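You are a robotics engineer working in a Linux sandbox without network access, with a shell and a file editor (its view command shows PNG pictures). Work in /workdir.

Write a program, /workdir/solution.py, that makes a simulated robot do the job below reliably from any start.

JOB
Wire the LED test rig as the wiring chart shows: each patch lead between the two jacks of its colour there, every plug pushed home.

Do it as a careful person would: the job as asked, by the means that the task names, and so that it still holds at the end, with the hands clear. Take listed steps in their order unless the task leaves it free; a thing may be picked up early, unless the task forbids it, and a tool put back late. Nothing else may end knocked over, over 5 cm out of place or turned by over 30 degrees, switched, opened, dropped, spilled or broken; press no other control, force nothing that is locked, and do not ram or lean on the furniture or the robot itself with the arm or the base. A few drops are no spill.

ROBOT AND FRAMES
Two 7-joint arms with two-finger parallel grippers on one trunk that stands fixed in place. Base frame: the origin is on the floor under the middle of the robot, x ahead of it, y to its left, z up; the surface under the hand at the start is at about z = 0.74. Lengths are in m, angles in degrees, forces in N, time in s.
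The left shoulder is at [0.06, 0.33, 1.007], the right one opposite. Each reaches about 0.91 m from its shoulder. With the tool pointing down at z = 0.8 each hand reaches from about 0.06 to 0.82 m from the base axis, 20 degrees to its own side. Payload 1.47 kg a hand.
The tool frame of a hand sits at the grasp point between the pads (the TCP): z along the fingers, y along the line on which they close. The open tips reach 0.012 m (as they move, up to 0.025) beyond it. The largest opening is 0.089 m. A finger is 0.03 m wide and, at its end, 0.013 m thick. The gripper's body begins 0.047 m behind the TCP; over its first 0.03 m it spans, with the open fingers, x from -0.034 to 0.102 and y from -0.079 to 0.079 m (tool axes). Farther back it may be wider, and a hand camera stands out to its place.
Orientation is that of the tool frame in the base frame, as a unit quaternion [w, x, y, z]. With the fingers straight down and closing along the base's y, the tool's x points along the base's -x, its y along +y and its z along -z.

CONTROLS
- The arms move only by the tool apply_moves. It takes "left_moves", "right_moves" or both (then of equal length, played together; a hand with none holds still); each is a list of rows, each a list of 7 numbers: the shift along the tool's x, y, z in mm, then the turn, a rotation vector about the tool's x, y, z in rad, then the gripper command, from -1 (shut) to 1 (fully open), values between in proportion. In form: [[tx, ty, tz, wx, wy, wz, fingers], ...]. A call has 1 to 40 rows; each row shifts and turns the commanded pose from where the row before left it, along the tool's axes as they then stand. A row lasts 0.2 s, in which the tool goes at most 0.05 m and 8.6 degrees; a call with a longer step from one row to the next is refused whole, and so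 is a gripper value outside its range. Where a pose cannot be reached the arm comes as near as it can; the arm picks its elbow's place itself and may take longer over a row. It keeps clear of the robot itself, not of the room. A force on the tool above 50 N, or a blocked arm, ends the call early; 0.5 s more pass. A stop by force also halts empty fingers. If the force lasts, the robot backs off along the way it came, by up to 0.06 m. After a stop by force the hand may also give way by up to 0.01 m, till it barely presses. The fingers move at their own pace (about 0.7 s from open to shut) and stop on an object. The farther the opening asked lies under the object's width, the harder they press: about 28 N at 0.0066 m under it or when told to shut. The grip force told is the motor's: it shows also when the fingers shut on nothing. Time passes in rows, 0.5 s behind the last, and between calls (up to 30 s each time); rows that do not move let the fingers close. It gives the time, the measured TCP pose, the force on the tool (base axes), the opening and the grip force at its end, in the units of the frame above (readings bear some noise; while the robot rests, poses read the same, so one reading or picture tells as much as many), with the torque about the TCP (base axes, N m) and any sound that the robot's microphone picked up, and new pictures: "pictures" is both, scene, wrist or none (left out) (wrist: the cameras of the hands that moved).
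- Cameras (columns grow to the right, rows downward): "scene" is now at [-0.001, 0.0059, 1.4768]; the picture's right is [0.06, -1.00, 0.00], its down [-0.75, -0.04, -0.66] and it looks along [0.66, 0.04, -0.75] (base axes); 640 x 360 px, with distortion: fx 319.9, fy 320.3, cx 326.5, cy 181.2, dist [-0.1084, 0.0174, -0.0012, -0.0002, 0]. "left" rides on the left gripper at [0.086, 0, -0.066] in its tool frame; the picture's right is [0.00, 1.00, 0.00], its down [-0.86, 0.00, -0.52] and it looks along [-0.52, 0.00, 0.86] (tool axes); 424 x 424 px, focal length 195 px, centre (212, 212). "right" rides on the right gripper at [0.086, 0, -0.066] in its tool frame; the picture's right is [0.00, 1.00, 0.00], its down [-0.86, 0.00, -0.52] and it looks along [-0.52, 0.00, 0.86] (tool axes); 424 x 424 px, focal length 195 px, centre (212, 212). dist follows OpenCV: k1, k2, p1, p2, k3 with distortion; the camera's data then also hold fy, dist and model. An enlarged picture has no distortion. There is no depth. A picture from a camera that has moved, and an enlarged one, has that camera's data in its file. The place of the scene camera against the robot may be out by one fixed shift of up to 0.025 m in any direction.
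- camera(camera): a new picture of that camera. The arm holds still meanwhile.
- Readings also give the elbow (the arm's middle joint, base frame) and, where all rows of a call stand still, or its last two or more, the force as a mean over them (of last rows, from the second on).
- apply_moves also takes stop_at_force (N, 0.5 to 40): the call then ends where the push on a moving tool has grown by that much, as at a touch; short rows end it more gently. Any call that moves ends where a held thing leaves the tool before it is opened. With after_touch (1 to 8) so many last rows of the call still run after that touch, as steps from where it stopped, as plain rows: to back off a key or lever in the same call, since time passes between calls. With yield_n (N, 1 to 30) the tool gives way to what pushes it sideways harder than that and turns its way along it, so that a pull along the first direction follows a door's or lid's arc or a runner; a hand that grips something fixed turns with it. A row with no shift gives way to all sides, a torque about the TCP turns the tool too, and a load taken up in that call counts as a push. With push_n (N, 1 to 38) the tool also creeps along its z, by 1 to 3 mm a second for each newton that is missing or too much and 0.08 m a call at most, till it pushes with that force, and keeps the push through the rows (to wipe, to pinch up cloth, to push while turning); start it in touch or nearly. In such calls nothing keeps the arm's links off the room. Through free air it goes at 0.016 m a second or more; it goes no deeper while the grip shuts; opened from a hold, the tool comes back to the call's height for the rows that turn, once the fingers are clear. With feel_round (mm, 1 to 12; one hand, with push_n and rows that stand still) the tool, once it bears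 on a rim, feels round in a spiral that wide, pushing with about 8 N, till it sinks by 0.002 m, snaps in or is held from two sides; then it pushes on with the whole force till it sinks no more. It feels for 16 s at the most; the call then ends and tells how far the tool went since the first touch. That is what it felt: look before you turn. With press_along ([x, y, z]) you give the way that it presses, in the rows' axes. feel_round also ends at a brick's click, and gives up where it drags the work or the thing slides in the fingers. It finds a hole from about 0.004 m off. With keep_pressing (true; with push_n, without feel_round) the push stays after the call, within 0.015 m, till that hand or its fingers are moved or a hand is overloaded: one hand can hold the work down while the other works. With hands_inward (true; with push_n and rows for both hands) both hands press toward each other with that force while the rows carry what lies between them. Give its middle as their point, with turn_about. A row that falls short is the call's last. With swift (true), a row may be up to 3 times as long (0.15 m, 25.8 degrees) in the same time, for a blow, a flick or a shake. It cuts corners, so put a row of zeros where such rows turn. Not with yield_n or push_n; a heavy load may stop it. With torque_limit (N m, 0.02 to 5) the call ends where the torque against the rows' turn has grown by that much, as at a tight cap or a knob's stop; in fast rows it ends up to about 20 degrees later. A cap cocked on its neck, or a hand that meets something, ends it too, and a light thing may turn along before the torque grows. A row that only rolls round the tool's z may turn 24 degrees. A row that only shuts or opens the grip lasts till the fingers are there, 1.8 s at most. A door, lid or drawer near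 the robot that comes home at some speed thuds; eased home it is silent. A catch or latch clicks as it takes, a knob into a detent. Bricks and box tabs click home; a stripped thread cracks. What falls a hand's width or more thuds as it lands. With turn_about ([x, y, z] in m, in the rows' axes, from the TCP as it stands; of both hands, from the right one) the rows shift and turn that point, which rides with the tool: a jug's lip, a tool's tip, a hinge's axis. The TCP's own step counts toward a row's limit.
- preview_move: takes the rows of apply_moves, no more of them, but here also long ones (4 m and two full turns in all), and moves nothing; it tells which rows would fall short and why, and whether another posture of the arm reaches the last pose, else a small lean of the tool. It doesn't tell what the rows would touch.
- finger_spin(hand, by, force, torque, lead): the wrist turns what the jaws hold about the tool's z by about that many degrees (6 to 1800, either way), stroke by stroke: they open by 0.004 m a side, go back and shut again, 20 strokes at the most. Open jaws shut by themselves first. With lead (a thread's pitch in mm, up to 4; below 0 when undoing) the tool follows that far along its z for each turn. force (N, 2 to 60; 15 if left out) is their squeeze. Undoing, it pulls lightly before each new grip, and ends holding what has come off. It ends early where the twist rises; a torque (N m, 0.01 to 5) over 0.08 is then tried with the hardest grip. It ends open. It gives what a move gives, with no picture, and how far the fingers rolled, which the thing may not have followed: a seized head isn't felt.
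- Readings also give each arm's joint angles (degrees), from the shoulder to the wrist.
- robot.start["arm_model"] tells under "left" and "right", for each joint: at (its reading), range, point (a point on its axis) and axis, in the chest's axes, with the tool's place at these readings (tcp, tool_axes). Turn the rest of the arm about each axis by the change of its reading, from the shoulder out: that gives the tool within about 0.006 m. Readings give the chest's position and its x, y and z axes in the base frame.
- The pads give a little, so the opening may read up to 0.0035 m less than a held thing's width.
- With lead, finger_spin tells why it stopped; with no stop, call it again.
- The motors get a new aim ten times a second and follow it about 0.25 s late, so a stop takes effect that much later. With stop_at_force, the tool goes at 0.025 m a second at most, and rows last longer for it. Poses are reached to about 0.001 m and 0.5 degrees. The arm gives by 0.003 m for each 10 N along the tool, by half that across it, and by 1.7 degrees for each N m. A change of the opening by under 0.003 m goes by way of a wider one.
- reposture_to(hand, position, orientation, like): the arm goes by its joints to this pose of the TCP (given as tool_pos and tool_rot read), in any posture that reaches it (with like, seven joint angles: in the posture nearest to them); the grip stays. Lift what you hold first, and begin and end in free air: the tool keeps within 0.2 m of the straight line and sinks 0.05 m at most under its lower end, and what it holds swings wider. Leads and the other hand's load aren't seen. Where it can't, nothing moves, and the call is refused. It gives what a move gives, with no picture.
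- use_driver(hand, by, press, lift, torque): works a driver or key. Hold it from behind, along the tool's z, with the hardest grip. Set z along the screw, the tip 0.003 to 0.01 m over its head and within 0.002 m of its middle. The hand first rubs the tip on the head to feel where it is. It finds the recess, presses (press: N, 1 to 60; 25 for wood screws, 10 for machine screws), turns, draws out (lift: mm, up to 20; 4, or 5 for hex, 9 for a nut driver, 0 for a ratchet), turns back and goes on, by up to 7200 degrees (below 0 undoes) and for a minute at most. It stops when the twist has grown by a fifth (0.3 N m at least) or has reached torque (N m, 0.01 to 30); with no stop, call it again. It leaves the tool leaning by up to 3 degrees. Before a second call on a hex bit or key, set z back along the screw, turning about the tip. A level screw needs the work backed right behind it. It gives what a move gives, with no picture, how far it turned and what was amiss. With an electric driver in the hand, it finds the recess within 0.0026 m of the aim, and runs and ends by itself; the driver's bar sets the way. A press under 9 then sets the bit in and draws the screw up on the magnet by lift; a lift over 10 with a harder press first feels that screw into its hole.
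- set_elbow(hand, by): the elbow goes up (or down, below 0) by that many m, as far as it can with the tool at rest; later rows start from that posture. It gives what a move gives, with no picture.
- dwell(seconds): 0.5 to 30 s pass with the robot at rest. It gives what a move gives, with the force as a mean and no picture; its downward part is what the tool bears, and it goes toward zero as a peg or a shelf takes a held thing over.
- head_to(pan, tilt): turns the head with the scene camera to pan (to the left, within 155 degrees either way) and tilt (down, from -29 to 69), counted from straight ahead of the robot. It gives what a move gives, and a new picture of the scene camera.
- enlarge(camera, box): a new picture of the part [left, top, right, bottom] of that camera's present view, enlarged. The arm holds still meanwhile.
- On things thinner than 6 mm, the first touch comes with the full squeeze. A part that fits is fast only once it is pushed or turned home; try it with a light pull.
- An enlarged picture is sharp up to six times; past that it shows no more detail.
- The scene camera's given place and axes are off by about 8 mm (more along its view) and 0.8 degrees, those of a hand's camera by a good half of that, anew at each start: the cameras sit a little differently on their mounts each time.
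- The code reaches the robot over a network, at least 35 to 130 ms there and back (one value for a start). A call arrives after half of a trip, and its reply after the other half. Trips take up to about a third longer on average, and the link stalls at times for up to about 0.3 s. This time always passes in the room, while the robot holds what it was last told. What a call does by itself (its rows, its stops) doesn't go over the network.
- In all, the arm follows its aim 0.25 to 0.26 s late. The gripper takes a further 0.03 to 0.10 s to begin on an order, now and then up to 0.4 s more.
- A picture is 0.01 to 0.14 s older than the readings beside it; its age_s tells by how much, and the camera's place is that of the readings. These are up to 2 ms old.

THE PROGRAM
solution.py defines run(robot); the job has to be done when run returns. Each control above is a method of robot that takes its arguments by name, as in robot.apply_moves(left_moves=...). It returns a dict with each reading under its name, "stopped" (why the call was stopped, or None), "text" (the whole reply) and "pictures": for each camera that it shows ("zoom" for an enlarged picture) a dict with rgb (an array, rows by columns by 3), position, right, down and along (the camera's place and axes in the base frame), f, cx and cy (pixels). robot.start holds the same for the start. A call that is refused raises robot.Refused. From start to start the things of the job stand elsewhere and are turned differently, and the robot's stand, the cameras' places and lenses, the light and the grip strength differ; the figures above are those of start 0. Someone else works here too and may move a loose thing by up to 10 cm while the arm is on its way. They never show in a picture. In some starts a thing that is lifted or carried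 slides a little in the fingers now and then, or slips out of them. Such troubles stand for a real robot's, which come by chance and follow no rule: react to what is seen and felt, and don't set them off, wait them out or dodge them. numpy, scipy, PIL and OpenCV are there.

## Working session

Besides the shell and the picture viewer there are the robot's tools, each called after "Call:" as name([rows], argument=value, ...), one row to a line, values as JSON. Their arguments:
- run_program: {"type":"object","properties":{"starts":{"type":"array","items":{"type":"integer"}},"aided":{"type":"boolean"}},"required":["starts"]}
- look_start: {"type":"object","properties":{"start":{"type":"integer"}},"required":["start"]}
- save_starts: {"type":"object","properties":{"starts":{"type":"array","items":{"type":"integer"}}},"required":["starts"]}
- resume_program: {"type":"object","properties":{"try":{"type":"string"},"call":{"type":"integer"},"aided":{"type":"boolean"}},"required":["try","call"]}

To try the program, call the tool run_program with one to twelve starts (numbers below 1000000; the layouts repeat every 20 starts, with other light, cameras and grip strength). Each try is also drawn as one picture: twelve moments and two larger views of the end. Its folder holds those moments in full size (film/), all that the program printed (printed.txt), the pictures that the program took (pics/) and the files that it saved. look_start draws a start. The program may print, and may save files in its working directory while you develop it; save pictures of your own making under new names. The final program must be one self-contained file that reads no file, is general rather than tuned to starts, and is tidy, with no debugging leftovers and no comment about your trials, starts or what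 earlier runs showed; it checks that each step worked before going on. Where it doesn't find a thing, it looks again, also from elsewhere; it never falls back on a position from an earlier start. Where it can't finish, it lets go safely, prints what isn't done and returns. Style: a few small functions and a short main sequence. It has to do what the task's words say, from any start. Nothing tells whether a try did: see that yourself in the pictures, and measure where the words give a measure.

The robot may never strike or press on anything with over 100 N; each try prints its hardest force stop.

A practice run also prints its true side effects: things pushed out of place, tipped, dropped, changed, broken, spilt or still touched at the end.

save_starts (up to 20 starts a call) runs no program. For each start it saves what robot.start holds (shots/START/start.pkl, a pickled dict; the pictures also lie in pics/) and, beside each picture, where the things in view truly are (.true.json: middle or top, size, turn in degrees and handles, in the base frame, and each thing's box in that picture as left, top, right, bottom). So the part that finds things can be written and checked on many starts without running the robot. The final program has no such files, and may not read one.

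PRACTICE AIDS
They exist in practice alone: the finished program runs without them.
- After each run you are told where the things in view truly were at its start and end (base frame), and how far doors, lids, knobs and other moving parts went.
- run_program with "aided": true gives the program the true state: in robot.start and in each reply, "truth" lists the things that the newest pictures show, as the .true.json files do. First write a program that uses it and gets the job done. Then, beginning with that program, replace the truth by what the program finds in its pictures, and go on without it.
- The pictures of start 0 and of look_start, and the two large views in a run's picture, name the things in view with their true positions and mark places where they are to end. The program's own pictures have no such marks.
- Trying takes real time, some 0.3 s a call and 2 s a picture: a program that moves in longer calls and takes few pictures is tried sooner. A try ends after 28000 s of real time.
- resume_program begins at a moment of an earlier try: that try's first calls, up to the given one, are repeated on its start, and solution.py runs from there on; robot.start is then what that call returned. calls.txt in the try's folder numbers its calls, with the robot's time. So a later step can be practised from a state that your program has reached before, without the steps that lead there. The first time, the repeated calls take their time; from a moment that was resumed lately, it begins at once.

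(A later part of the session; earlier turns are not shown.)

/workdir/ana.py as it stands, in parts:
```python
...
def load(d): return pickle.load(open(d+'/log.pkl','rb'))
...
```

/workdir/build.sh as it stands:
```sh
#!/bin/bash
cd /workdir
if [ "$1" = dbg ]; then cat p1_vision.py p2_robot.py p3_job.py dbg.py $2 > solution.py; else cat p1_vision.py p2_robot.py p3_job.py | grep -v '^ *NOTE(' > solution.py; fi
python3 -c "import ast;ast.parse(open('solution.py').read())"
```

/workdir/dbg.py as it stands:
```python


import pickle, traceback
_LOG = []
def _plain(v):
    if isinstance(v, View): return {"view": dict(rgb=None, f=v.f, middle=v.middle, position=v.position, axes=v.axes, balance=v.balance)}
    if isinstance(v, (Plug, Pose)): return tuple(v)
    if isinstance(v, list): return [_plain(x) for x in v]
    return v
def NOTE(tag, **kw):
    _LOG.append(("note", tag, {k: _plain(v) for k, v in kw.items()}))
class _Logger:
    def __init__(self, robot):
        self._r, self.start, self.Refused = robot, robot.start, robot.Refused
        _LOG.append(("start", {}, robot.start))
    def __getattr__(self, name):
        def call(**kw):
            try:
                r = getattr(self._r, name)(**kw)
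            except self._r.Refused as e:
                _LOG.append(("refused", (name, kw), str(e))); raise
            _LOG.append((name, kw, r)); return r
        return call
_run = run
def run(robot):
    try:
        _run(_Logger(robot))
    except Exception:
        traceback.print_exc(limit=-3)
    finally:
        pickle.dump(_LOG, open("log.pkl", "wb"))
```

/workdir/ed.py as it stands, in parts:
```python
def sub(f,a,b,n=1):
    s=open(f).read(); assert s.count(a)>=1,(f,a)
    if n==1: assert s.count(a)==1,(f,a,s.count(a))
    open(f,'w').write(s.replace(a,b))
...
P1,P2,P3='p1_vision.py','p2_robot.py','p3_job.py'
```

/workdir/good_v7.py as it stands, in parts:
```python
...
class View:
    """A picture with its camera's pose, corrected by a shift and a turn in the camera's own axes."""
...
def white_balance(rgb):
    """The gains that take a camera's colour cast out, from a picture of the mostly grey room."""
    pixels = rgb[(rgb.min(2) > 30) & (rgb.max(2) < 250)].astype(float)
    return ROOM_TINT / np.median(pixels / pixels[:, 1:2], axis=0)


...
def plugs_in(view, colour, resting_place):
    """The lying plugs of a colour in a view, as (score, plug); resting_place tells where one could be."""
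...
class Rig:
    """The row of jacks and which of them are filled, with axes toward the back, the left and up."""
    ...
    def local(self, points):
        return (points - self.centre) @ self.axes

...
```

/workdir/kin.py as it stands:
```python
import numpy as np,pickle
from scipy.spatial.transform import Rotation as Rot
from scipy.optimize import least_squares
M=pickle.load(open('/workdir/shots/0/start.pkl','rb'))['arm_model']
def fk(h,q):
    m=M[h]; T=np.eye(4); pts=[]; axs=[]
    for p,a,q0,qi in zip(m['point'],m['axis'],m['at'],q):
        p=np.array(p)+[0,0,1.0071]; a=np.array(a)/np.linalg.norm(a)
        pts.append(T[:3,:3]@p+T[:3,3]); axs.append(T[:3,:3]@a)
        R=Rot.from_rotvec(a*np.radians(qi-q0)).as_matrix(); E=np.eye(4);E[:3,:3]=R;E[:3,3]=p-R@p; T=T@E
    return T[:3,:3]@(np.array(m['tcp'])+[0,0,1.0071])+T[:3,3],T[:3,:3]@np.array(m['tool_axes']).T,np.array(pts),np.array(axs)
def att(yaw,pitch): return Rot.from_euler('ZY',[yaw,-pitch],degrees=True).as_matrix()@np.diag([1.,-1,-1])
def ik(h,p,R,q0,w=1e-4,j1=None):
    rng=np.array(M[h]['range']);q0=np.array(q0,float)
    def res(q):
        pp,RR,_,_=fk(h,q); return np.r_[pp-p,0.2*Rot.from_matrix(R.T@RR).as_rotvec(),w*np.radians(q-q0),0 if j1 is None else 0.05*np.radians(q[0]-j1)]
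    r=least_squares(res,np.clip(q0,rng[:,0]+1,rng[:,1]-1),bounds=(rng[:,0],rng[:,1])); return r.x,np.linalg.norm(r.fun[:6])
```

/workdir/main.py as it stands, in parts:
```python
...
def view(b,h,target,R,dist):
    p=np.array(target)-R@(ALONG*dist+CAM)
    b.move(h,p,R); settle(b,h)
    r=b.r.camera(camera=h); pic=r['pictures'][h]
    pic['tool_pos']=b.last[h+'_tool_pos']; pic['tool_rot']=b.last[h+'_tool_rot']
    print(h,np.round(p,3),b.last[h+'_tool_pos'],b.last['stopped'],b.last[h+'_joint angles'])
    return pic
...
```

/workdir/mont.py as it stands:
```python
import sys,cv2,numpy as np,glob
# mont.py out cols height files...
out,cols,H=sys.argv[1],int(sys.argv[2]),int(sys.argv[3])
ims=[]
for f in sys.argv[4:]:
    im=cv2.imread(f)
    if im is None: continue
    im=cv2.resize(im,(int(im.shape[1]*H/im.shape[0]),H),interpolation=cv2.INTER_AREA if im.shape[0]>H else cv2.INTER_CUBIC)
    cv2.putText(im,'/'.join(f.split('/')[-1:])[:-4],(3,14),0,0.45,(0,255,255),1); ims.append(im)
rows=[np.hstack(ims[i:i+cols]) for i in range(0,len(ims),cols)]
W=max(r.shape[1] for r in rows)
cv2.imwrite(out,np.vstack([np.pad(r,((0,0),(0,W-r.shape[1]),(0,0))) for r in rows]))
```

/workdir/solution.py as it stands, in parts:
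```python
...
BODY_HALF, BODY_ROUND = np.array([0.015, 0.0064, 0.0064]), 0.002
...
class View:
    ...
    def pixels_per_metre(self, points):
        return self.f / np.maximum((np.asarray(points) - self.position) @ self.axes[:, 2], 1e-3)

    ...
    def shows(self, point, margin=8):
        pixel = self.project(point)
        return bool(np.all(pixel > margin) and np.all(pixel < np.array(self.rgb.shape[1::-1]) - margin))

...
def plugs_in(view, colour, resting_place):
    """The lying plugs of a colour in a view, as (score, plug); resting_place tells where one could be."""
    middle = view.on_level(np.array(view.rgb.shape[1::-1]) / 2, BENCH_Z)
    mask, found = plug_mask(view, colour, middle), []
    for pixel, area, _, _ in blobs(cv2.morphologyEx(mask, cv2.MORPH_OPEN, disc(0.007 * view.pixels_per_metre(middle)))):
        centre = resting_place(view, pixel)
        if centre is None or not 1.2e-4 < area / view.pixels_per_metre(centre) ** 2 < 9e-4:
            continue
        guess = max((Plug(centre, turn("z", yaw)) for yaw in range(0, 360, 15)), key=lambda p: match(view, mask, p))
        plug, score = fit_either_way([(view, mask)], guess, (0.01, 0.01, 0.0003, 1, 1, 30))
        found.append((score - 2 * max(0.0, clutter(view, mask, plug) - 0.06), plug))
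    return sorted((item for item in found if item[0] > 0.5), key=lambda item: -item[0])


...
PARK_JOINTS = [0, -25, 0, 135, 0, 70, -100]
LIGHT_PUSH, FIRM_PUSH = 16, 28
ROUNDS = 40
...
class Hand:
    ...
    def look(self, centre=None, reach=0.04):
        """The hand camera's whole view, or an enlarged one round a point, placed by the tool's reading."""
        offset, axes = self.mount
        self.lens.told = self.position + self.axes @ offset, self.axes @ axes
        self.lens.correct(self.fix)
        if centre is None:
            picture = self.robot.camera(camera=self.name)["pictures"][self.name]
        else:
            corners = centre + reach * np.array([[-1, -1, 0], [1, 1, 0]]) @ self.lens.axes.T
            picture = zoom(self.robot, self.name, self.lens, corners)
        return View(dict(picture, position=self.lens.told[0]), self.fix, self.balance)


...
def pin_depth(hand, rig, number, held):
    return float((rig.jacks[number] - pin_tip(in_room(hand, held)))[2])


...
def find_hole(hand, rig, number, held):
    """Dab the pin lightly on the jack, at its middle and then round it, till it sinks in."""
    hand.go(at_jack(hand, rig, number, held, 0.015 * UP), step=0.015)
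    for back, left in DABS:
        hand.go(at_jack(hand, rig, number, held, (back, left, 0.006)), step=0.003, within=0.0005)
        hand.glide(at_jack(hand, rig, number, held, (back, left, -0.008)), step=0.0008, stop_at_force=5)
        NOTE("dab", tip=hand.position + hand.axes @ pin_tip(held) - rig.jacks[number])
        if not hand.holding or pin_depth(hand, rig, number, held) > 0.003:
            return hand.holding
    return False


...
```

```bash
cd /workdir && cp good_v7.py solution.py && python3 rep.py runs/029_start120; python3 ana.py runs/029_start120 0 400 b | grep -E "job|refit|dab|examined|down|learned" | cut -c1-150
```

```text
== runs/029_start120 down [1, 3, 0, 0, 0, 0, 0, 0, 1, 1] tip [-18, -18, -18, -17, -17, -18, -18, -18]
   9 l None left hand out of rea(row 6: the arm is stretched; short by 0.006 m and 3.0 degrees)
   115 ('red', 4) home ('green', 2, 0.6, 2)
   116 ('red', 4) home ('green', 2, 0.67, 0)
   120 ('red', 4) home ('green', 2, 0.71, 2)
   124 ('red', 4) home ('green', 2, 0.6, 2)
   213 ('blue', 1) event ('left', 0, 0, 0.009, array([-146.,  223.,  -41.]), 152, array([-130.,  200.,  -41.]))
   301 ('yellow', 6) home ('green', 7, 0.77, 5)
   # 18 learned ('left', array([-0.8,  1.1, 12.9,  1.9, 14.9,  7.7]), array([695.7, -34.5, 787.7]), np.float64(0.09), [5, 5, 3, 8, 6, 8])
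   # 32 learned ('right', array([-1.9,  0.7, -0.9, -1.5,  4.4, -2.2]), array([696.1, -34.6, 787.3]), np.float64(0.08), [6, 5, 5, 8, 6, 8])
   # 37 job ('green', 2)
   # 42 examined 0.96
   # 44 down [-0.2 -1.   0.9]
   # 48 refit (array([-0.9, -0. , 27.9]), 64.4)
   # 54 dab [ 0.5 -0.5 -6.3]
   # 61 job ('green', 7)
   # 66 examined 0.95
   # 68 down [1.2 1.7 3. ]
   # 76 examined 0.95
   # 78 down [-0.4  0.5 -0.2]
   # 82 refit (array([-1.1, -0. , 26.2]), 66.1)
   # 86 dab [ 0.4 -0.4 -6.8]
   # 93 job ('red', 4)
   # 98 examined 0.95
   # 101 down [ 1.  -0.2 -0.5]
   # 105 refit (array([-0.1, -0. , 26.3]), 66.0)
   # 109 dab [-0.2 -0.3 -6. ]
   # 129 job ('red', 0)
   # 134 examined 0.95
   # 138 down [-0.1  0.1  0.3]
   # 142 refit (array([ 0.1,  0. , 27.2]), 64.4)
   # 148 dab [ 0.  -0.3 -2.6]
   # 153 dab [ 1.6 -0.6 -1.4]
   # 156 dab [-3.4  0.9 -0.7]
   # 160 dab [ 0.2  0.4 -2. ]
   # 164 dab [ 0.4 -0.9 -2. ]
   # 167 dab [ 1.8 -0.1 -1.3]
   # 172 dab [-2.7  0.7 -0.7]
   # 175 refit (array([ 0.1,  0. , 27.1]), 64.4)
   # 180 dab [ 0.1 -0.1 -6.5]
   # 187 job ('blue', 3)
   # 192 examined 0.94
   # 195 down [-0.2 -0.2 -0.5]
   # 199 refit (array([-0. , -0. , 26.1]), 70.0)
   # 205 dab [ 0.2 -0.1 -4.7]
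   # 212 job ('blue', 1)
   # 217 examined 0.95
   # 220 down [ 0.9 -0.2  0.5]
   # 231 job ('blue', 1)
   # 236 examined 0.95
   # 240 down [ 0.5 -0.2  0.4]
   # 244 refit (array([-0.5, -0. , 27.2]), 64.8)
   # 250 dab [ 0.3 -0.3 -8.2]
   # 257 job ('yellow', 5)
   # 262 examined 0.96
   # 265 down [0.4 0.2 1.1]
   # 269 refit (array([ 0.4,  0. , 27.5]), 65.4)
   # 273 dab [ 0.7 -0.3 -6.1]
   # 280 job ('yellow', 6)
   # 285 examined 0.96
   # 288 down [0.6 0.2 0.6]
   # 292 refit (array([-0.5, -0. , 27.6]), 65.1)
   # 295 dab [ 0.4 -0.4 -5.7]
```

```bash
cd /workdir && python3 ana.py runs/029_start120 141 184 | cut -c1-190; cat tr.py
```

```text
141 app l 17  t249 [602 166 853] F [ 0 -1 -1] w12.7 [-12  45  43 137  27 -69 -32] wz900
   # 142 hold
   # 142 refit (array([ 0.1,  0. , 27.2]), 64.4)
143 app l 7  t251 [670 166 847] F [0 1 0] w12.7 [-10  49  40 124  26 -60 -36] wz898
144 app l 5  t253 [672 167 838] F [-1 -1  0] w12.7 [-10  50  39 122  26 -60 -36] wz890
145 app l 3  t254 [672 166 838] F [1 0 0] w12.7 [-10  50  39 123  25 -60 -36] wz890
146 app l 3  t255 [672 166 838] F [0 0 0] w12.7 [-10  51  39 122  25 -61 -36] wz887
147 app l 3  t256 [672 165 839] F [ 0  0 -1] w12.7 [-10  50  39 123  25 -60 -36] wz891
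148 app l 21  stop_=5 t260 [672 166 830] F [ 2 -1 -1] w12.7 [ -9  52  38 122  24 -61 -36] wz881 STOP 18: touch
   # 148 dab [ 0.  -0.3 -2.6]
149 app l 5  t262 [673 167 838] F [ 0 -1 -1] w12.7 [-10  50  39 122  25 -60 -36] wz889
150 app l 3  t263 [673 166 838] F [ 0 -1  2] w12.7 [ -9  50  39 122  25 -60 -36] wz890
151 app l 3  t264 [673 166 838] F [0 0 0] w12.7 [ -9  50  39 122  25 -60 -36] wz890
152 app l 3  t265 [674 166 838] F [0 0 0] w12.7 [ -9  50  38 122  25 -60 -36] wz889
153 app l 19  stop_=5 t268 [673 165 831] F [-1  0  0] w12.7 [ -9  51  38 122  24 -60 -35] wz881 STOP 15: touch
   # 153 dab [ 1.6 -0.6 -1.4]
154 app l 5  t270 [671 166 838] F [0 0 0] w12.7 [ -9  50  38 123  25 -60 -35] wz888
155 app l 3  t271 [670 166 838] F [0 0 0] w12.7 [ -9  50  38 123  26 -60 -35] wz891
156 app l 20  stop_=5 t274 [668 167 832] F [1 0 1] w12.7 [ -9  51  38 123  24 -61 -34] wz883 STOP 14: touch
   # 156 dab [-3.4  0.9 -0.7]
157 app l 5  t276 [673 167 838] F [0 0 0] w12.7 [ -9  50  38 123  24 -60 -35] wz888
158 app l 3  t277 [672 167 839] F [ 0  0 -1] w12.7 [ -9  50  38 123  25 -60 -35] wz888
159 app l 3  t278 [672 168 838] F [0 0 0] w12.7 [ -9  50  38 123  25 -60 -35] wz887
160 app l 19  stop_=5 t282 [672 167 830] F [0 0 1] w12.7 [ -9  51  37 122  23 -61 -34] wz879 STOP 16: touch
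   # 160 dab [ 0.2  0.4 -2. ]
161 app l 5  t284 [672 166 838] F [0 0 0] w12.7 [ -8  49  38 123  26 -59 -35] wz890
162 app l 3  t285 [672 164 839] F [0 1 0] w12.7 [ -8  50  38 123  25 -60 -35] wz888
163 app l 3  t286 [672 164 838] F [ 0 -1  0] w12.7 [ -9  49  38 123  25 -59 -35] wz890
164 app l 20  stop_=5 t290 [672 165 830] F [-1  0  0] w12.7 [ -8  51  37 122  24 -61 -34] wz878 STOP 17: touch
   # 164 dab [ 0.4 -0.9 -2. ]
165 app l 5  t291 [676 165 837] F [0 0 0] w12.7 [ -8  50  37 122  25 -59 -34] wz887
166 app l 3  t293 [675 166 838] F [0 0 0] w12.7 [ -8  49  37 122  25 -59 -34] wz889
167 app l 20  stop_=5 t296 [674 166 831] F [0 0 1] w12.7 [ -8  51  36 122  24 -60 -34] wz881 STOP 15: touch
   # 167 dab [ 1.8 -0.1 -1.3]
168 app l 6  t298 [669 165 837] F [0 0 0] w12.7 [ -8  49  37 123  25 -60 -34] wz887
169 app l 3  t299 [669 166 839] F [ 1  0 -1] w12.7 [ -8  49  37 124  25 -60 -34] wz888
170 app l 3  t300 [668 166 838] F [0 0 0] w12.7 [ -8  49  37 124  25 -60 -34] wz888
171 app l 3  t301 [668 166 838] F [0 0 0] w12.7 [ -9  49  37 124  24 -60 -34] wz888
172 app l 20  stop_=5 t304 [669 166 831] F [0 0 0] w12.7 [ -8  50  36 123  24 -61 -34] wz879 STOP 13: touch
   # 172 dab [-2.7  0.7 -0.7]
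173 app l 8  t306 [668 166 852] F [0 0 0] w12.7 [ -8  46  37 125  26 -58 -34] wz902
174 app l 6  t308 [601 166 853] F [0 0 0] w12.7 [-10  43  41 138  27 -68 -30] wz898
   # 175 hold
   # 175 refit (array([ 0.1,  0. , 27.1]), 64.4)
176 app l 7  t310 [672 167 847] F [ 0 -1  0] w12.7 [ -8  47  36 124  26 -58 -33] wz896
177 app l 5  t312 [672 166 837] F [0 0 0] w12.7 [ -7  49  36 123  24 -60 -33] wz885
178 app l 3  t313 [671 165 838] F [1 0 0] w12.7 [ -7  48  36 123  25 -59 -33] wz889
179 app l 3  t314 [671 166 838] F [-1  0 -1] w12.7 [ -7  48  36 123  25 -59 -33] wz889
180 app l 20  stop_=5 t319 [672 166 826] F [-2  0  4] w12.7 [ -7  52  36 122  24 -61 -34] wz874
   # 180 dab [ 0.1 -0.1 -6.5]
181 app l 21  stop_=16 t323 [672 166 814] F [0 0 2] w12.7 [ -6  54  35 121  22 -63 -32] wz858 heard: snap STOP 17: touch
   # 181 push (16, True, True)
   # 181 entered [  0.9  -0.3 -17.4]
182 app l 3  t324 [672 165 813] F [ 0  0 -1] w22.0 [ -6  53  35 121  23 -62 -33] wz862
183 app l 7  t326 [591 174 853] F [ 0 -1  0] w22.0 [-11  42  41 140  26 -69 -28] wz899
184 app l 14  t329 [484 298 988] F [0 0 0] w22.0 [-28 -28  30 143  23  41 -18] wz1192
import sys,numpy as np
from ana import load
np.set_printoptions(precision=1,suppress=True,linewidth=220)
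d,a,b,col=sys.argv[1],int(sys.argv[2]),int(sys.argv[3]),sys.argv[4]; n=0
for e in load(d):
    if e[0] in('note','start','refused'): continue
    n+=1
    if a<=n<=b and e[0]=='apply_moves':
        h='left' if 'left_moves' in e[1] else 'right'; r=e[2]
        print(n,h[0],np.round(np.array(r[h+'_tool_pos'])*1000,1),r[h+'_ft_force'],r[h+'_gripper_width'],(r['stopped'] or '')[:18],'snap' if 'snap' in r['text'] else '',[(np.round(np.array(t['centre'])*1000).tolist(),t.get('tilt')) for t in r.get('truth',[]) if t['name']==col+' banana plug'])
```

```bash
cd /workdir && cat > dabs.py <<'E'
import sys,glob,numpy as np
from ana import load
rows=[]
for d in sys.argv[1:]:
    try: L=load(d)
    except Exception: continue
    last=None; seq=[]; 
    for e in L:
        if e[0]=='apply_moves': last=e
        if e[0]=='note' and e[1]=='dab':
            kw,r=last[1:]; h='left' if 'left_moves' in kw else 'right'
            seq.append((round(-e[2]['tip'][2]*1000,1),bool(r['stopped']),round(r[h+'_ft_force'][2],1),np.round(e[2]['tip'][:2]*1000,1).tolist(),h))
        if e[0]=='note' and e[1] in('job','hold') and seq: rows.append((d,seq)); seq=[]
    if seq: rows.append((d,seq))
first=[s[0] for _,s in rows]
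print(len(rows),'first hit',sum(f[0]>3 for f in first),'stopped among hits',sum(f[1] for f in first if f[0]>3))
print('hist depth all',np.histogram([x[0] for _,s in rows for x in s],bins=np.arange(-3,10.1,1))[0])
F=[x[2] for _,s in rows for x in s if not x[1]]
print('force unstopped',np.percentile(F,[5,25,50,75,95,100]))
for d,s in rows:
    if len(s)>1 or s[0][0]<=3: print(d[5:],s[0][4][0],' '.join(f"{x[0]}{'*' if x[1] else ''}{tuple(x[3])}".replace(' ','') for x in s))
E
python3 dabs.py runs/021_* runs/024_* runs/025_* runs/026_* runs/029_* | cut -c1-220
```

```text
282 first hit 221 stopped among hits 26
hist depth all [  8   8  20  57  48  65  27  10  55 154  14   8   0]
force unstopped [1.5 2.3 2.8 3.4 4.1 4.5]
021_start18 r 2.6*(-0.2,0.3) 2.6*(0.4,-0.1) 6.8(-0.4,-0.2)
021_start21 r 2.2*(1.4,0.3) 2.3*(1.5,-0.1) 0.7*(-1.9,-0.3) 0.7*(0.1,2.3) 0.7*(0.7,-1.4) 2.0*(3.0,0.3) 0.7*(-3.9,-0.1)
021_start21 r 2.2*(0.5,-0.0) 1.6*(1.2,-0.6) 8.1(-0.0,0.1)
021_start22 l -3.5*(-0.0,0.1) 3.4*(3.3,-0.9)
021_start22 l -1.0*(-0.9,0.1) -3.5*(1.5,-0.1) 6.3(-1.2,0.0)
021_start23 l 2.6*(0.0,-0.7) 1.5*(1.2,-0.0) 6.2(-0.6,-0.4)
021_start24 l 1.6*(0.7,-0.1) 1.8*(0.8,-0.5) 1.5*(-0.4,-0.4) 0.3*(-0.6,1.7) 0.1*(0.0,-3.3) -0.1*(4.5,0.6) 0.2*(-3.2,-0.1)
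021_start24 l 2.0*(-0.1,-0.2) 1.3*(1.2,0.1) 2.8*(-0.1,-0.4) 1.7*(0.2,0.4) 2.6*(-0.1,-0.9) 0.2*(4.7,-0.4) 0.4*(-3.4,0.1)
021_start25 r 2.8*(0.2,0.1) 0.9*(2.4,0.3) 2.8*(-0.2,0.0) 2.3*(-0.2,0.1) 1.9*(0.4,-0.8) 0.5*(3.4,-0.1) 0.7*(-4.0,-0.1)
021_start25 r 2.1*(0.0,-0.4) 0.7*(2.1,0.1) 6.4(-0.8,-0.5)
021_start27 l 2.4*(0.9,-0.2) 1.5*(1.5,-0.4) 5.4(1.0,-0.3)
024_start29 r 3.0*(0.1,-0.1)
024_start29 l -1.9*(0.7,-0.6) -0.6*(2.8,-0.3) -2.2*(-0.7,-0.1) -2.1*(1.0,2.1) -2.1*(0.5,-2.0) 3.6*(3.8,-0.6)
024_start29 r 0.9*(0.0,0.4) -0.7*(2.7,-0.5) 1.2*(0.2,0.8) 4.9(0.3,0.6)
024_start30 l 0.6*(0.3,0.1) -0.9*(2.6,-0.2) -0.1*(-1.6,0.2) 5.3(0.0,0.7)
024_start30 r 2.7*(-0.3,0.8) 1.2*(2.8,0.0) 1.1*(-2.4,0.6) 6.9(0.4,0.8)
024_start31 r -3.1*(2.5,-0.0) 4.5*(2.5,0.2)
024_start31 r 2.2*(-0.1,-0.1) 3.0*(0.0,0.1) 2.9*(-0.4,0.3) 2.2*(-0.5,0.7) 2.0*(-0.2,-0.8) 0.7*(3.9,-0.3) 0.5*(-3.1,0.1)
024_start31 r 3.0*(-0.0,0.4) 0.9*(2.4,-0.5) 3.1*(-1.2,-0.2)
024_start32 l 1.7*(0.2,-0.3) 1.0*(0.7,-0.4) 2.1*(-0.5,-0.2) 0.3*(0.5,0.7) 1.0*(0.1,-1.0) -0.2*(3.5,0.7) -0.3*(-3.8,-0.3)
024_start33 l 2.4*(0.3,-0.1) 0.3*(2.1,-0.9) 3.1*(-0.3,0.1)
024_start33 l 1.2*(0.5,0.1) 0.7*(1.5,-0.1) 2.2*(-0.4,-0.1) -0.2*(0.7,0.8) 0.2*(0.9,-0.7) -1.3*(4.3,-0.4) -1.1*(-5.2,0.4)
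025_start36 r 1.5*(-0.0,-0.1) 5.8(0.8,-0.7)
025_start38 r 2.2*(0.5,0.3) 3.2*(0.3,-0.1)
025_start38 r 2.6*(1.7,-1.1) 2.8*(2.8,0.1) 1.5*(-1.8,-0.4) 1.5*(-0.4,2.0) 1.5*(-0.6,-2.1) 6.0(4.0,0.4)
025_start38 l 2.6*(0.9,-0.0) 2.4*(0.7,-0.1) 1.1*(-2.3,0.2) 2.7*(0.1,0.9) 2.2*(0.4,-0.6) 1.1*(4.1,-0.1) 1.1*(-3.2,-0.6)
025_start39 r 2.3*(0.1,0.3) 1.3*(1.2,0.2) 2.2*(-0.9,-0.0) 2.1*(-0.1,0.7) 2.4*(0.0,-0.8) 0.5*(3.9,-0.4) 0.8*(-3.1,0.2)
025_start39 l 0.1*(-0.2,0.6) -0.1*(1.8,0.4) -0.0*(-1.7,-0.4) 0.1*(0.0,1.5) 0.1*(0.4,-1.7) -0.1*(3.6,-0.2) 0.8*(-4.0,0.2)
025_start39 l -2.3*(0.1,-0.2) -2.1*(1.6,0.3) -1.3*(-2.4,-0.1) -2.1*(-0.3,2.2) -2.1*(-0.2,-1.6) -1.9*(4.7,0.3) 4.1*(-3.9,0.6)
025_start39 l 2.9*(0.6,-1.1) 2.9*(2.7,-0.2) 2.8*(-1.7,-0.6) 2.9*(0.3,2.2) 2.8*(0.7,-2.2) 3.0*(4.7,0.3)
025_start39 r 0.6*(0.2,-0.3) -0.3*(2.3,-0.7) 6.0(-1.3,-0.2)
026_start100 l 2.7*(0.1,-0.3) 1.7*(0.9,-0.4) 2.1*(-0.5,-0.2) 1.6*(0.2,0.3) 2.3*(-0.1,-0.7) 0.7*(5.3,0.5) 0.7*(-2.1,-0.5)
026_start100 r 1.1*(0.8,-0.2) 0.8*(1.1,-0.4) -0.8*(-1.6,0.3) 1.6*(1.5,1.2) -0.9*(-0.5,-2.4) 0.3*(2.6,0.6) -0.7*(-3.7,-0.0)
026_start100 l 2.9*(-0.5,-0.8) 0.4*(2.3,0.6) 5.1(-0.5,-1.0)
026_start100 r 2.6*(0.1,-0.3) 1.2*(2.0,-0.2) -1.1*(-1.6,0.1) 0.4*(1.4,0.4) 0.1*(1.6,-0.9) 0.6*(2.3,0.2) -0.8*(-3.6,0.9)
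026_start100 r 0.1*(0.5,0.2) -1.2*(2.4,-0.0) 6.6(-0.4,-0.2)
026_start100 l 2.8*(-0.1,-0.6) 1.2*(2.3,-1.6) 7.1(-0.6,-0.9)
026_start100 l 2.2*(1.1,-0.2) 2.4*(1.2,0.3) 3.1*(-0.0,0.7)
026_start101 r 2.8*(0.1,0.4) 1.9*(1.2,0.5) 1.9*(-0.9,0.2) 6.9(0.0,0.7)
026_start101 l 2.4*(0.2,-0.1) 0.9*(1.3,-0.3) 2.1*(-0.5,0.1) 0.3*(-0.3,2.2) 1.6*(-0.0,-0.5) 0.2*(3.5,-0.7) 0.1*(-3.4,0.1)
026_start101 r 0.3*(1.3,0.4) 6.8(2.3,0.6)
026_start101 l 0.9*(0.1,0.1) 3.4*(3.2,-0.6)
026_start101 l 1.9*(0.2,-0.0) 2.0*(0.8,-0.6) 0.9*(-2.2,-0.6) 6.5(0.1,-1.0)
026_start101 r 2.5*(-0.1,0.3) -2.5*(1.1,-0.1) 6.1(-0.5,0.0)
026_start101 r 1.5*(-0.1,0.9) 0.4*(2.9,0.4) 6.1(-1.4,0.8)
026_start102 l 2.8*(0.5,-0.2) 2.7*(1.6,0.2) 1.2*(-1.8,-0.8) 6.5(0.9,0.4)
026_start103 l 0.2*(1.6,0.1) 6.6*(2.5,-0.2)
026_start103 l 0.3*(2.0,-0.3) 6.9(2.3,-0.2)
026_start104 r 1.8*(0.5,-0.5) 5.9*(1.2,-0.7)
026_start106 r 2.5*(-0.1,-0.4) 1.1*(1.3,-0.5) 1.9*(-0.8,0.3) 2.0*(-0.4,0.0) 6.3(-0.3,-0.5)
026_start106 r 2.1*(0.1,0.2) 0.8*(2.3,-0.0) 6.0(-0.6,0.1)
026_start107 l -0.2*(-0.4,-0.9) -1.4*(2.3,0.3) 6.1(-0.7,0.1)
026_start107 l 0.8*(-0.4,-0.3) -0.2*(2.8,0.1) 7.7(-1.6,-0.2)
026_start107 r 2.6*(-0.4,0.2) 2.4*(-0.0,0.0) 3.6*(-1.3,0.4)
026_start107 l 1.9*(-0.4,-0.1) 0.3*(1.7,0.1) 5.8(-1.2,0.3)
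026_start107 l 0.7*(0.3,-0.3) -0.2*(2.7,-0.9) 5.4(-0.1,0.8)
026_start108 r 2.1*(0.2,-0.2) 1.2*(1.0,-0.6) 1.3*(-0.4,-0.9) -0.2*(0.2,2.3) 2.3*(-0.3,-0.6) 0.1*(3.3,0.2) 0.1*(-3.2,0.4)
026_start108 r 1.5*(1.3,0.3) 2.2*(0.6,-0.0) 1.3*(-1.0,0.2) 1.2*(0.5,1.0) 6.5*(0.0,-0.5)
026_start108 l 1.7*(-0.2,-0.1) 3.5*(1.2,-0.1)
026_start109 l 3.0*(0.3,-0.7)
029_start120 l 2.6*(0.0,-0.3) 1.4*(1.6,-0.6) 0.7*(-3.4,0.9) 2.0*(0.2,0.4) 2.0*(0.4,-0.9) 1.3*(1.8,-0.1) 0.7*(-2.7,0.7)
```

```bash
cd /workdir && cat > t3.py <<'E'
import json,cv2,numpy as np,sys
import good_v7 as S
d='runs/028_start120/pics/'
def pic(n):
    j=json.load(open(d+n+'.json')); j['rgb']=cv2.imread(d+n+'.png')[...,::-1].copy(); return j
bal=S.white_balance(pic('000_scene')['rgb'])
rig=S.Rig(np.array([(0.696,-0.035+a,0.787) for a in S.JACK_ALONG])); rig.filled={0,4,2,7,3}
for n in ('218_zoom','308_zoom','519_zoom'):
    v=S.View(pic(n),balance=bal)
    for c in ('blue','yellow'):
        print(n,c,[(round(s,2),np.round(1000*rig.local(p.centre)).tolist()) for s,p in S.plugs_in(v,c,rig.resting_place)])
E
cat runs/028_start120/pics/218_zoom.json | head -c 600; echo; python3 t3.py; cd runs/028_start120/pics; python3 ../../../mont.py ../../../viz/m.png 2 420 218_zoom.png 308_zoom.png 310_zoom.png 519_zoom.png
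```

```text
{"position": [0.0004, -0.0051, 1.4783], "right": [-0.0498, -0.9988, 0.0], "down": [-0.7429, 0.037, -0.6684], "along": [0.6676, -0.0333, -0.7438], "f": 820.4, "cx": 318.5, "cy": 123.4, "age_s": 0.024}
218_zoom blue [(0.93, [-145.0, 204.0, -41.0]), (0.6, [8.0, -143.0, -41.0])]
218_zoom yellow [(0.96, [-194.0, -173.0, -41.0]), (0.94, [-216.0, -338.0, -41.0]), (0.94, [-189.0, 192.0, -41.0])]
308_zoom blue [(0.62, [-177.0, 190.0, -41.0])]
308_zoom yellow [(0.95, [-194.0, -173.0, -41.0]), (0.93, [-216.0, -338.0, -41.0]), (0.9, [-190.0, 193.0, -41.0])]
519_zoom blue [(0.71, [4.0, 153.0, 6.0])]
519_zoom yellow [(0.96, [-216.0, -338.0, -41.0]), (0.94, [10.0, -79.0, 6.0]), (0.91, [-203.0, -219.0, -41.0])]
```

View /workdir/viz/m.png

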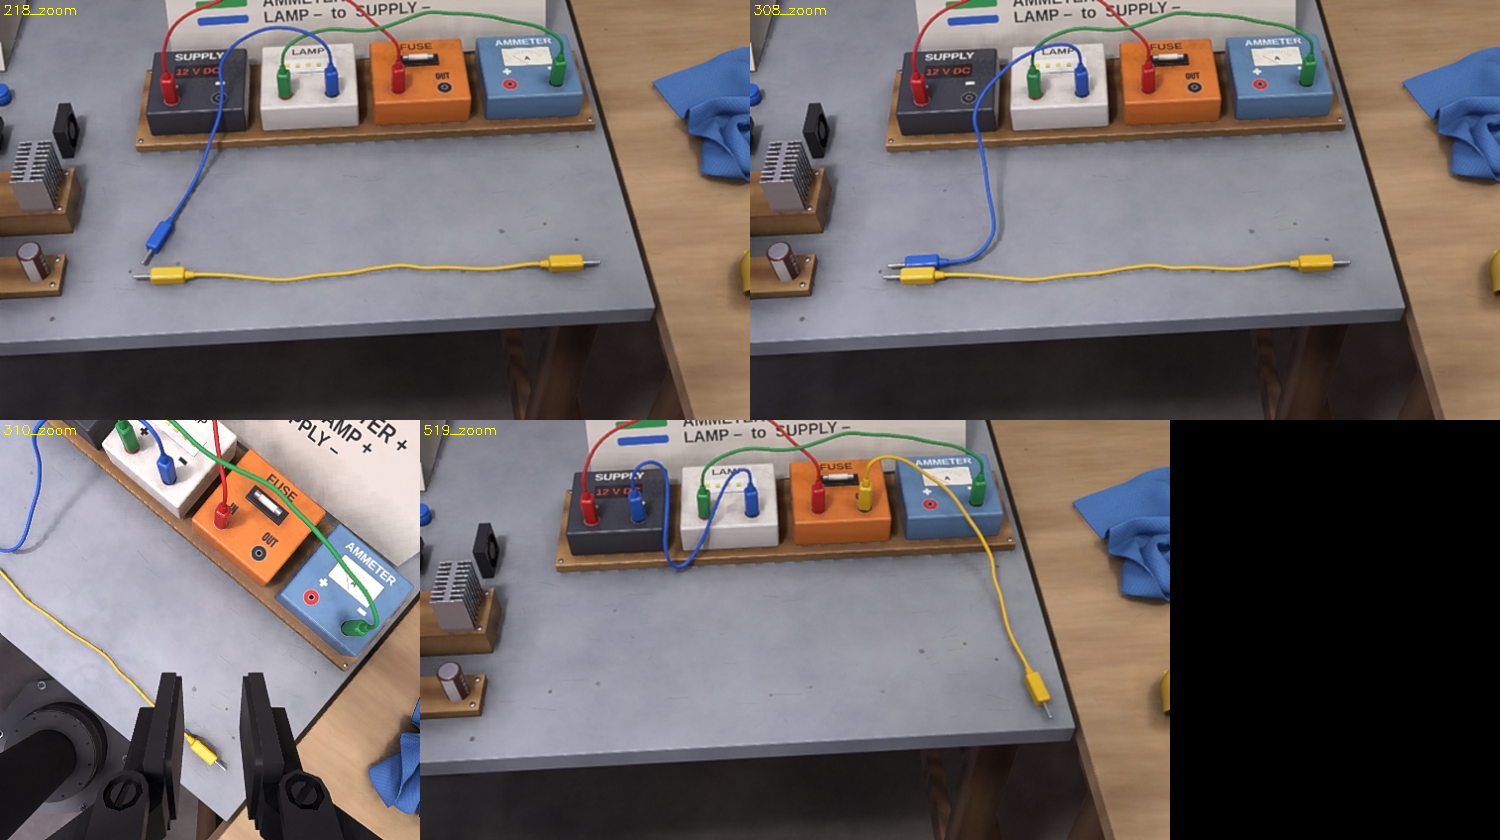

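```bash
cd /workdir && cat ed.py && cat > e7.py <<'E'
from ed import *
sub(P1,'''        if centre is None or not 1.2e-4 < area / view.pixels_per_metre(centre) ** 2 < 9e-4:
            continue
''','''        if centre is None:
            continue
        scale = view.pixels_per_metre(centre)
        if not (1.2e-4 < area / scale ** 2 < 9e-4 and view.shows(centre, BODY_HALF[0] * scale)):
            continue
''')
sub(P1,'''"""The lying plugs of a colour in a view, as (score, plug); resting_place tells where one could be."""''',
       '''"""The lying plugs of a colour wholly in a view, as (score, plug); resting_place tells where one could be."""''')
sub(P2,'LIGHT_PUSH, FIRM_PUSH = 16, 28','DAB_PUSH, LIGHT_PUSH, FIRM_PUSH = 9, 16, 28')
sub(P3,'(back, left, -0.008)), step=0.0008, stop_at_force=5)','(back, left, -0.01)), step=0.0008, stop_at_force=DAB_PUSH)')
sub(P3,'pin_depth(hand, rig, number, held) > 0.003:','pin_depth(hand, rig, number, held) > 0.0045:')
E
python3 e7.py && ./build.sh && cp solution.py cand_v8.py && sed -i 's/good_v7/cand_v8/' t3.py && python3 t3.py && awk 'length>120' solution.py; cat scan_test.py | head -50
```

```text
def sub(f,a,b,n=1):
    s=open(f).read(); assert s.count(a)>=1,(f,a)
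    if n==1: assert s.count(a)==1,(f,a,s.count(a))
    open(f,'w').write(s.replace(a,b))
def between(f,a,b,new):
    s=open(f).read(); i=s.index(a); j=s.index(b,i) if b else len(s); open(f,'w').write(s[:i]+new+s[j:])
P1,P2,P3='p1_vision.py','p2_robot.py','p3_job.py'
218_zoom blue [(0.93, [-145.0, 204.0, -41.0]), (0.6, [8.0, -143.0, -41.0])]
218_zoom yellow [(0.96, [-194.0, -173.0, -41.0]), (0.94, [-189.0, 192.0, -41.0])]
308_zoom blue [(0.62, [-177.0, 190.0, -41.0])]
308_zoom yellow [(0.95, [-194.0, -173.0, -41.0]), (0.9, [-190.0, 193.0, -41.0])]
519_zoom blue [(0.71, [4.0, 153.0, 6.0])]
519_zoom yellow [(0.94, [10.0, -79.0, 6.0]), (0.91, [-203.0, -219.0, -41.0])]
from inhand import *
import time
np.set_printoptions(precision=3,suppress=True)
def scans(d):
    J=[]
    for e in load(d):
        if e[0]=='enlarge': last=e
        if e[0]=='note' and e[1]=='learned': J.append(e[2]['jacks'])
        if e[0]=='note' and e[1] in('scan',):
            yield mkview(e[2]['view']['view'],last[2]['pictures']['zoom']['rgb']),Rig(np.mean(J,0)),e[2]['home'],last[2].get('truth',[])
def cable_cover(view,mask,plug):
    ang=np.radians(np.arange(0,360,4))
    out=[]
    for r in (0.026,0.034):
        ring=plug.centre+r*np.stack([np.cos(ang),np.sin(ang),0*ang],1)@plug.axes.T
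        px=view.project(ring).astype(np.float32)
        v=cv2.remap(mask,px[None,:,0],px[None,:,1],cv2.INTER_NEAREST)[0]
        out+=[round(float(v.mean()),2),int(v[np.cos(ang)<-0.7].sum())]
    return out
if __name__=='__main__':
  TP=[];t0=time.time();n=0
  for d in sys.argv[1:]:
    for k,(v,rig,home,truth) in enumerate(scans(d)):
        n+=1
        for colour in COLOURS:
            T=[np.array(t['centre']) for t in truth if t['name']==colour+' banana plug']
            T=[t for t in T if not(np.linalg.norm(rig.jacks-t,axis=1).min()<0.012)]
            P=plugs_in(v,colour,rig.resting_place); mask=plug_mask(v,colour,rig.centre)
            for p in P:
                dist=[np.linalg.norm(p.centre+0.008*p.axes[:,0]-t) for t in T]
                if dist and min(dist)<0.012: TP.append([min(dist)*1000,match(v,mask,p),*cable_cover(v,mask,p)]); T.pop(int(np.argmin(dist)))
                elif min(np.linalg.norm(v.project(rig.jacks+0.016*UP)-v.project(p.centre),axis=1))/v.pixels_per_metre(p.centre)>0.008: print(d[-7:],k,'FP',colour,rig.local(p.centre),'%.2f'%match(v,mask,p),cable_cover(v,mask,p))
            for t in T: print(d[-7:],k,'MISS',colour,rig.local(t))
  print(len(TP),np.percentile(TP,[0,2,50,98,100],axis=0),(time.time()-t0)/n)
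```

```bash
cd /workdir && cat > t4.py <<'E'
import sys,numpy as np
import good_v7 as A, cand_v8 as B
from ana import load
from multiprocessing import Pool
def one(d):
    J=[];out=[];n=0
    for e in load(d):
        if e[0]=='enlarge': last=e
        if e[0]=='note' and e[1]=='learned': J.append(e[2]['jacks'])
        if e[0]=='note' and e[1]=='scan':
            w=e[2]['view']['view']; v=A.View.__new__(A.View); v.__dict__.update(w); v.rgb=last[2]['pictures']['zoom']['rgb']
            rig=A.Rig(np.mean(J,0)); rig.filled=set(e[2]['home']); truth=last[2].get('truth',[]); n+=1
            for c in A.COLOURS:
                for s,p in A.plugs_in(v,c,rig.resting_place):
                    if not v.shows(p.centre,0.015*v.pixels_per_metre(p.centre)):
                        T=[np.linalg.norm(np.array(t['centre'])-p.centre) for t in truth if t['name']==c+' banana plug']
                        out.append((d[5:],last[1]['camera'],c,round(s,2),np.round(1000*rig.local(p.centre)).tolist(),'TRUE' if T and min(T)<0.02 else 'false'))
    return n,out
with Pool(6) as P:
    R=P.map(one,sys.argv[1:])
print(sum(r[0] for r in R),'scans')
for r in R:
    for o in r[1]: print(*o)
E
timeout 560 python3 t4.py runs/021_* runs/024_* runs/029_* | head -60
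```

```text
372 scans
021_start18 scene yellow 0.67 [-226.0, -341.0, -41.0] false
021_start18 scene yellow 0.71 [-222.0, -342.0, -41.0] false
021_start18 scene yellow 0.67 [-226.0, -341.0, -41.0] false
021_start18 scene yellow 0.72 [-221.0, -342.0, -41.0] false
021_start18 scene yellow 0.71 [-221.0, -342.0, -41.0] false
021_start18 scene yellow 0.71 [-222.0, -342.0, -41.0] false
021_start18 scene yellow 0.68 [-226.0, -341.0, -41.0] false
021_start18 scene yellow 0.65 [-226.0, -341.0, -41.0] false
021_start20 scene yellow 0.93 [-223.0, -340.0, -41.0] false
021_start20 scene yellow 0.92 [-223.0, -340.0, -41.0] false
021_start20 scene yellow 0.92 [-223.0, -340.0, -41.0] false
021_start20 scene yellow 0.9 [-223.0, -340.0, -41.0] false
021_start20 scene yellow 0.91 [-223.0, -340.0, -41.0] false
021_start20 scene yellow 0.91 [-223.0, -340.0, -41.0] false
021_start20 scene yellow 0.91 [-223.0, -340.0, -41.0] false
021_start20 scene yellow 0.93 [-223.0, -340.0, -41.0] false
021_start22 scene green 0.66 [149.0, -159.0, -41.0] false
021_start22 scene green 0.66 [149.0, -159.0, -41.0] false
021_start22 scene green 0.67 [148.0, -160.0, -41.0] false
021_start28 scene yellow 0.61 [-223.0, -341.0, -41.0] false
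021_start28 scene yellow 0.62 [-223.0, -340.0, -41.0] false
021_start28 scene yellow 0.63 [-223.0, -341.0, -41.0] false
021_start28 scene yellow 0.63 [-223.0, -341.0, -41.0] false
021_start28 scene yellow 0.62 [-223.0, -341.0, -41.0] false
021_start28 scene yellow 0.61 [-223.0, -341.0, -41.0] false
021_start28 scene yellow 0.63 [-223.0, -341.0, -41.0] false
021_start28 scene yellow 0.62 [-223.0, -341.0, -41.0] false
021_start28 scene yellow 0.62 [-223.0, -341.0, -41.0] false
024_start29 scene yellow 0.72 [-223.0, -341.0, -41.0] false
024_start29 scene yellow 0.77 [-221.0, -341.0, -41.0] false
024_start29 scene yellow 0.78 [-221.0, -341.0, -41.0] false
024_start29 right blue 0.7 [-4.0, -132.0, 6.0] false
024_start29 left green 0.94 [-54.0, -204.0, -41.0] TRUE
024_start29 scene yellow 0.77 [-221.0, -341.0, -41.0] false
024_start29 scene yellow 0.74 [-224.0, -341.0, -41.0] false
024_start29 scene yellow 0.77 [-221.0, -341.0, -41.0] false
024_start29 scene yellow 0.77 [-221.0, -341.0, -41.0] false
024_start29 scene yellow 0.78 [-221.0, -341.0, -41.0] false
024_start29 scene yellow 0.75 [-220.0, -341.0, -41.0] false
024_start29 scene yellow 0.74 [-223.0, -341.0, -41.0] false
024_start29 scene yellow 0.73 [-223.0, -341.0, -41.0] false
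024_start30 right blue 0.62 [-4.0, -132.0, 6.0] false
024_start30 right blue 0.93 [-116.0, 180.0, -41.0] TRUE
024_start30 right blue 0.63 [-4.0, -132.0, 6.0] false
024_start30 right blue 0.63 [-5.0, -132.0, 6.0] false
024_start30 right blue 0.71 [8.0, -132.0, 6.0] false
024_start30 right blue 0.62 [8.0, -132.0, 6.0] false
024_start30 right blue 0.72 [6.0, -132.0, 6.0] false
024_start30 right blue 0.71 [7.0, -132.0, 6.0] false
024_start30 right blue 0.66 [5.0, -132.0, 6.0] false
024_start30 right blue 0.6 [-5.0, -132.0, 6.0] false
024_start30 right blue 0.64 [8.0, -132.0, 6.0] false
024_start31 right blue 0.91 [-169.0, 259.0, -41.0] TRUE
024_start32 right blue 0.71 [2.0, -132.0, 6.0] false
024_start33 right blue 0.51 [-8.0, -136.0, 6.0] false
024_start33 right blue 0.66 [14.0, -133.0, 6.0] false
024_start33 right blue 0.57 [-2.0, -133.0, 6.0] false
024_start33 left yellow 0.62 [-207.0, 212.0, -41.0] false
024_start33 right blue 0.56 [1.0, -133.0, 6.0] false
```

```bash
cd /workdir && ./build.sh dbg
```

```text
(no output)
```

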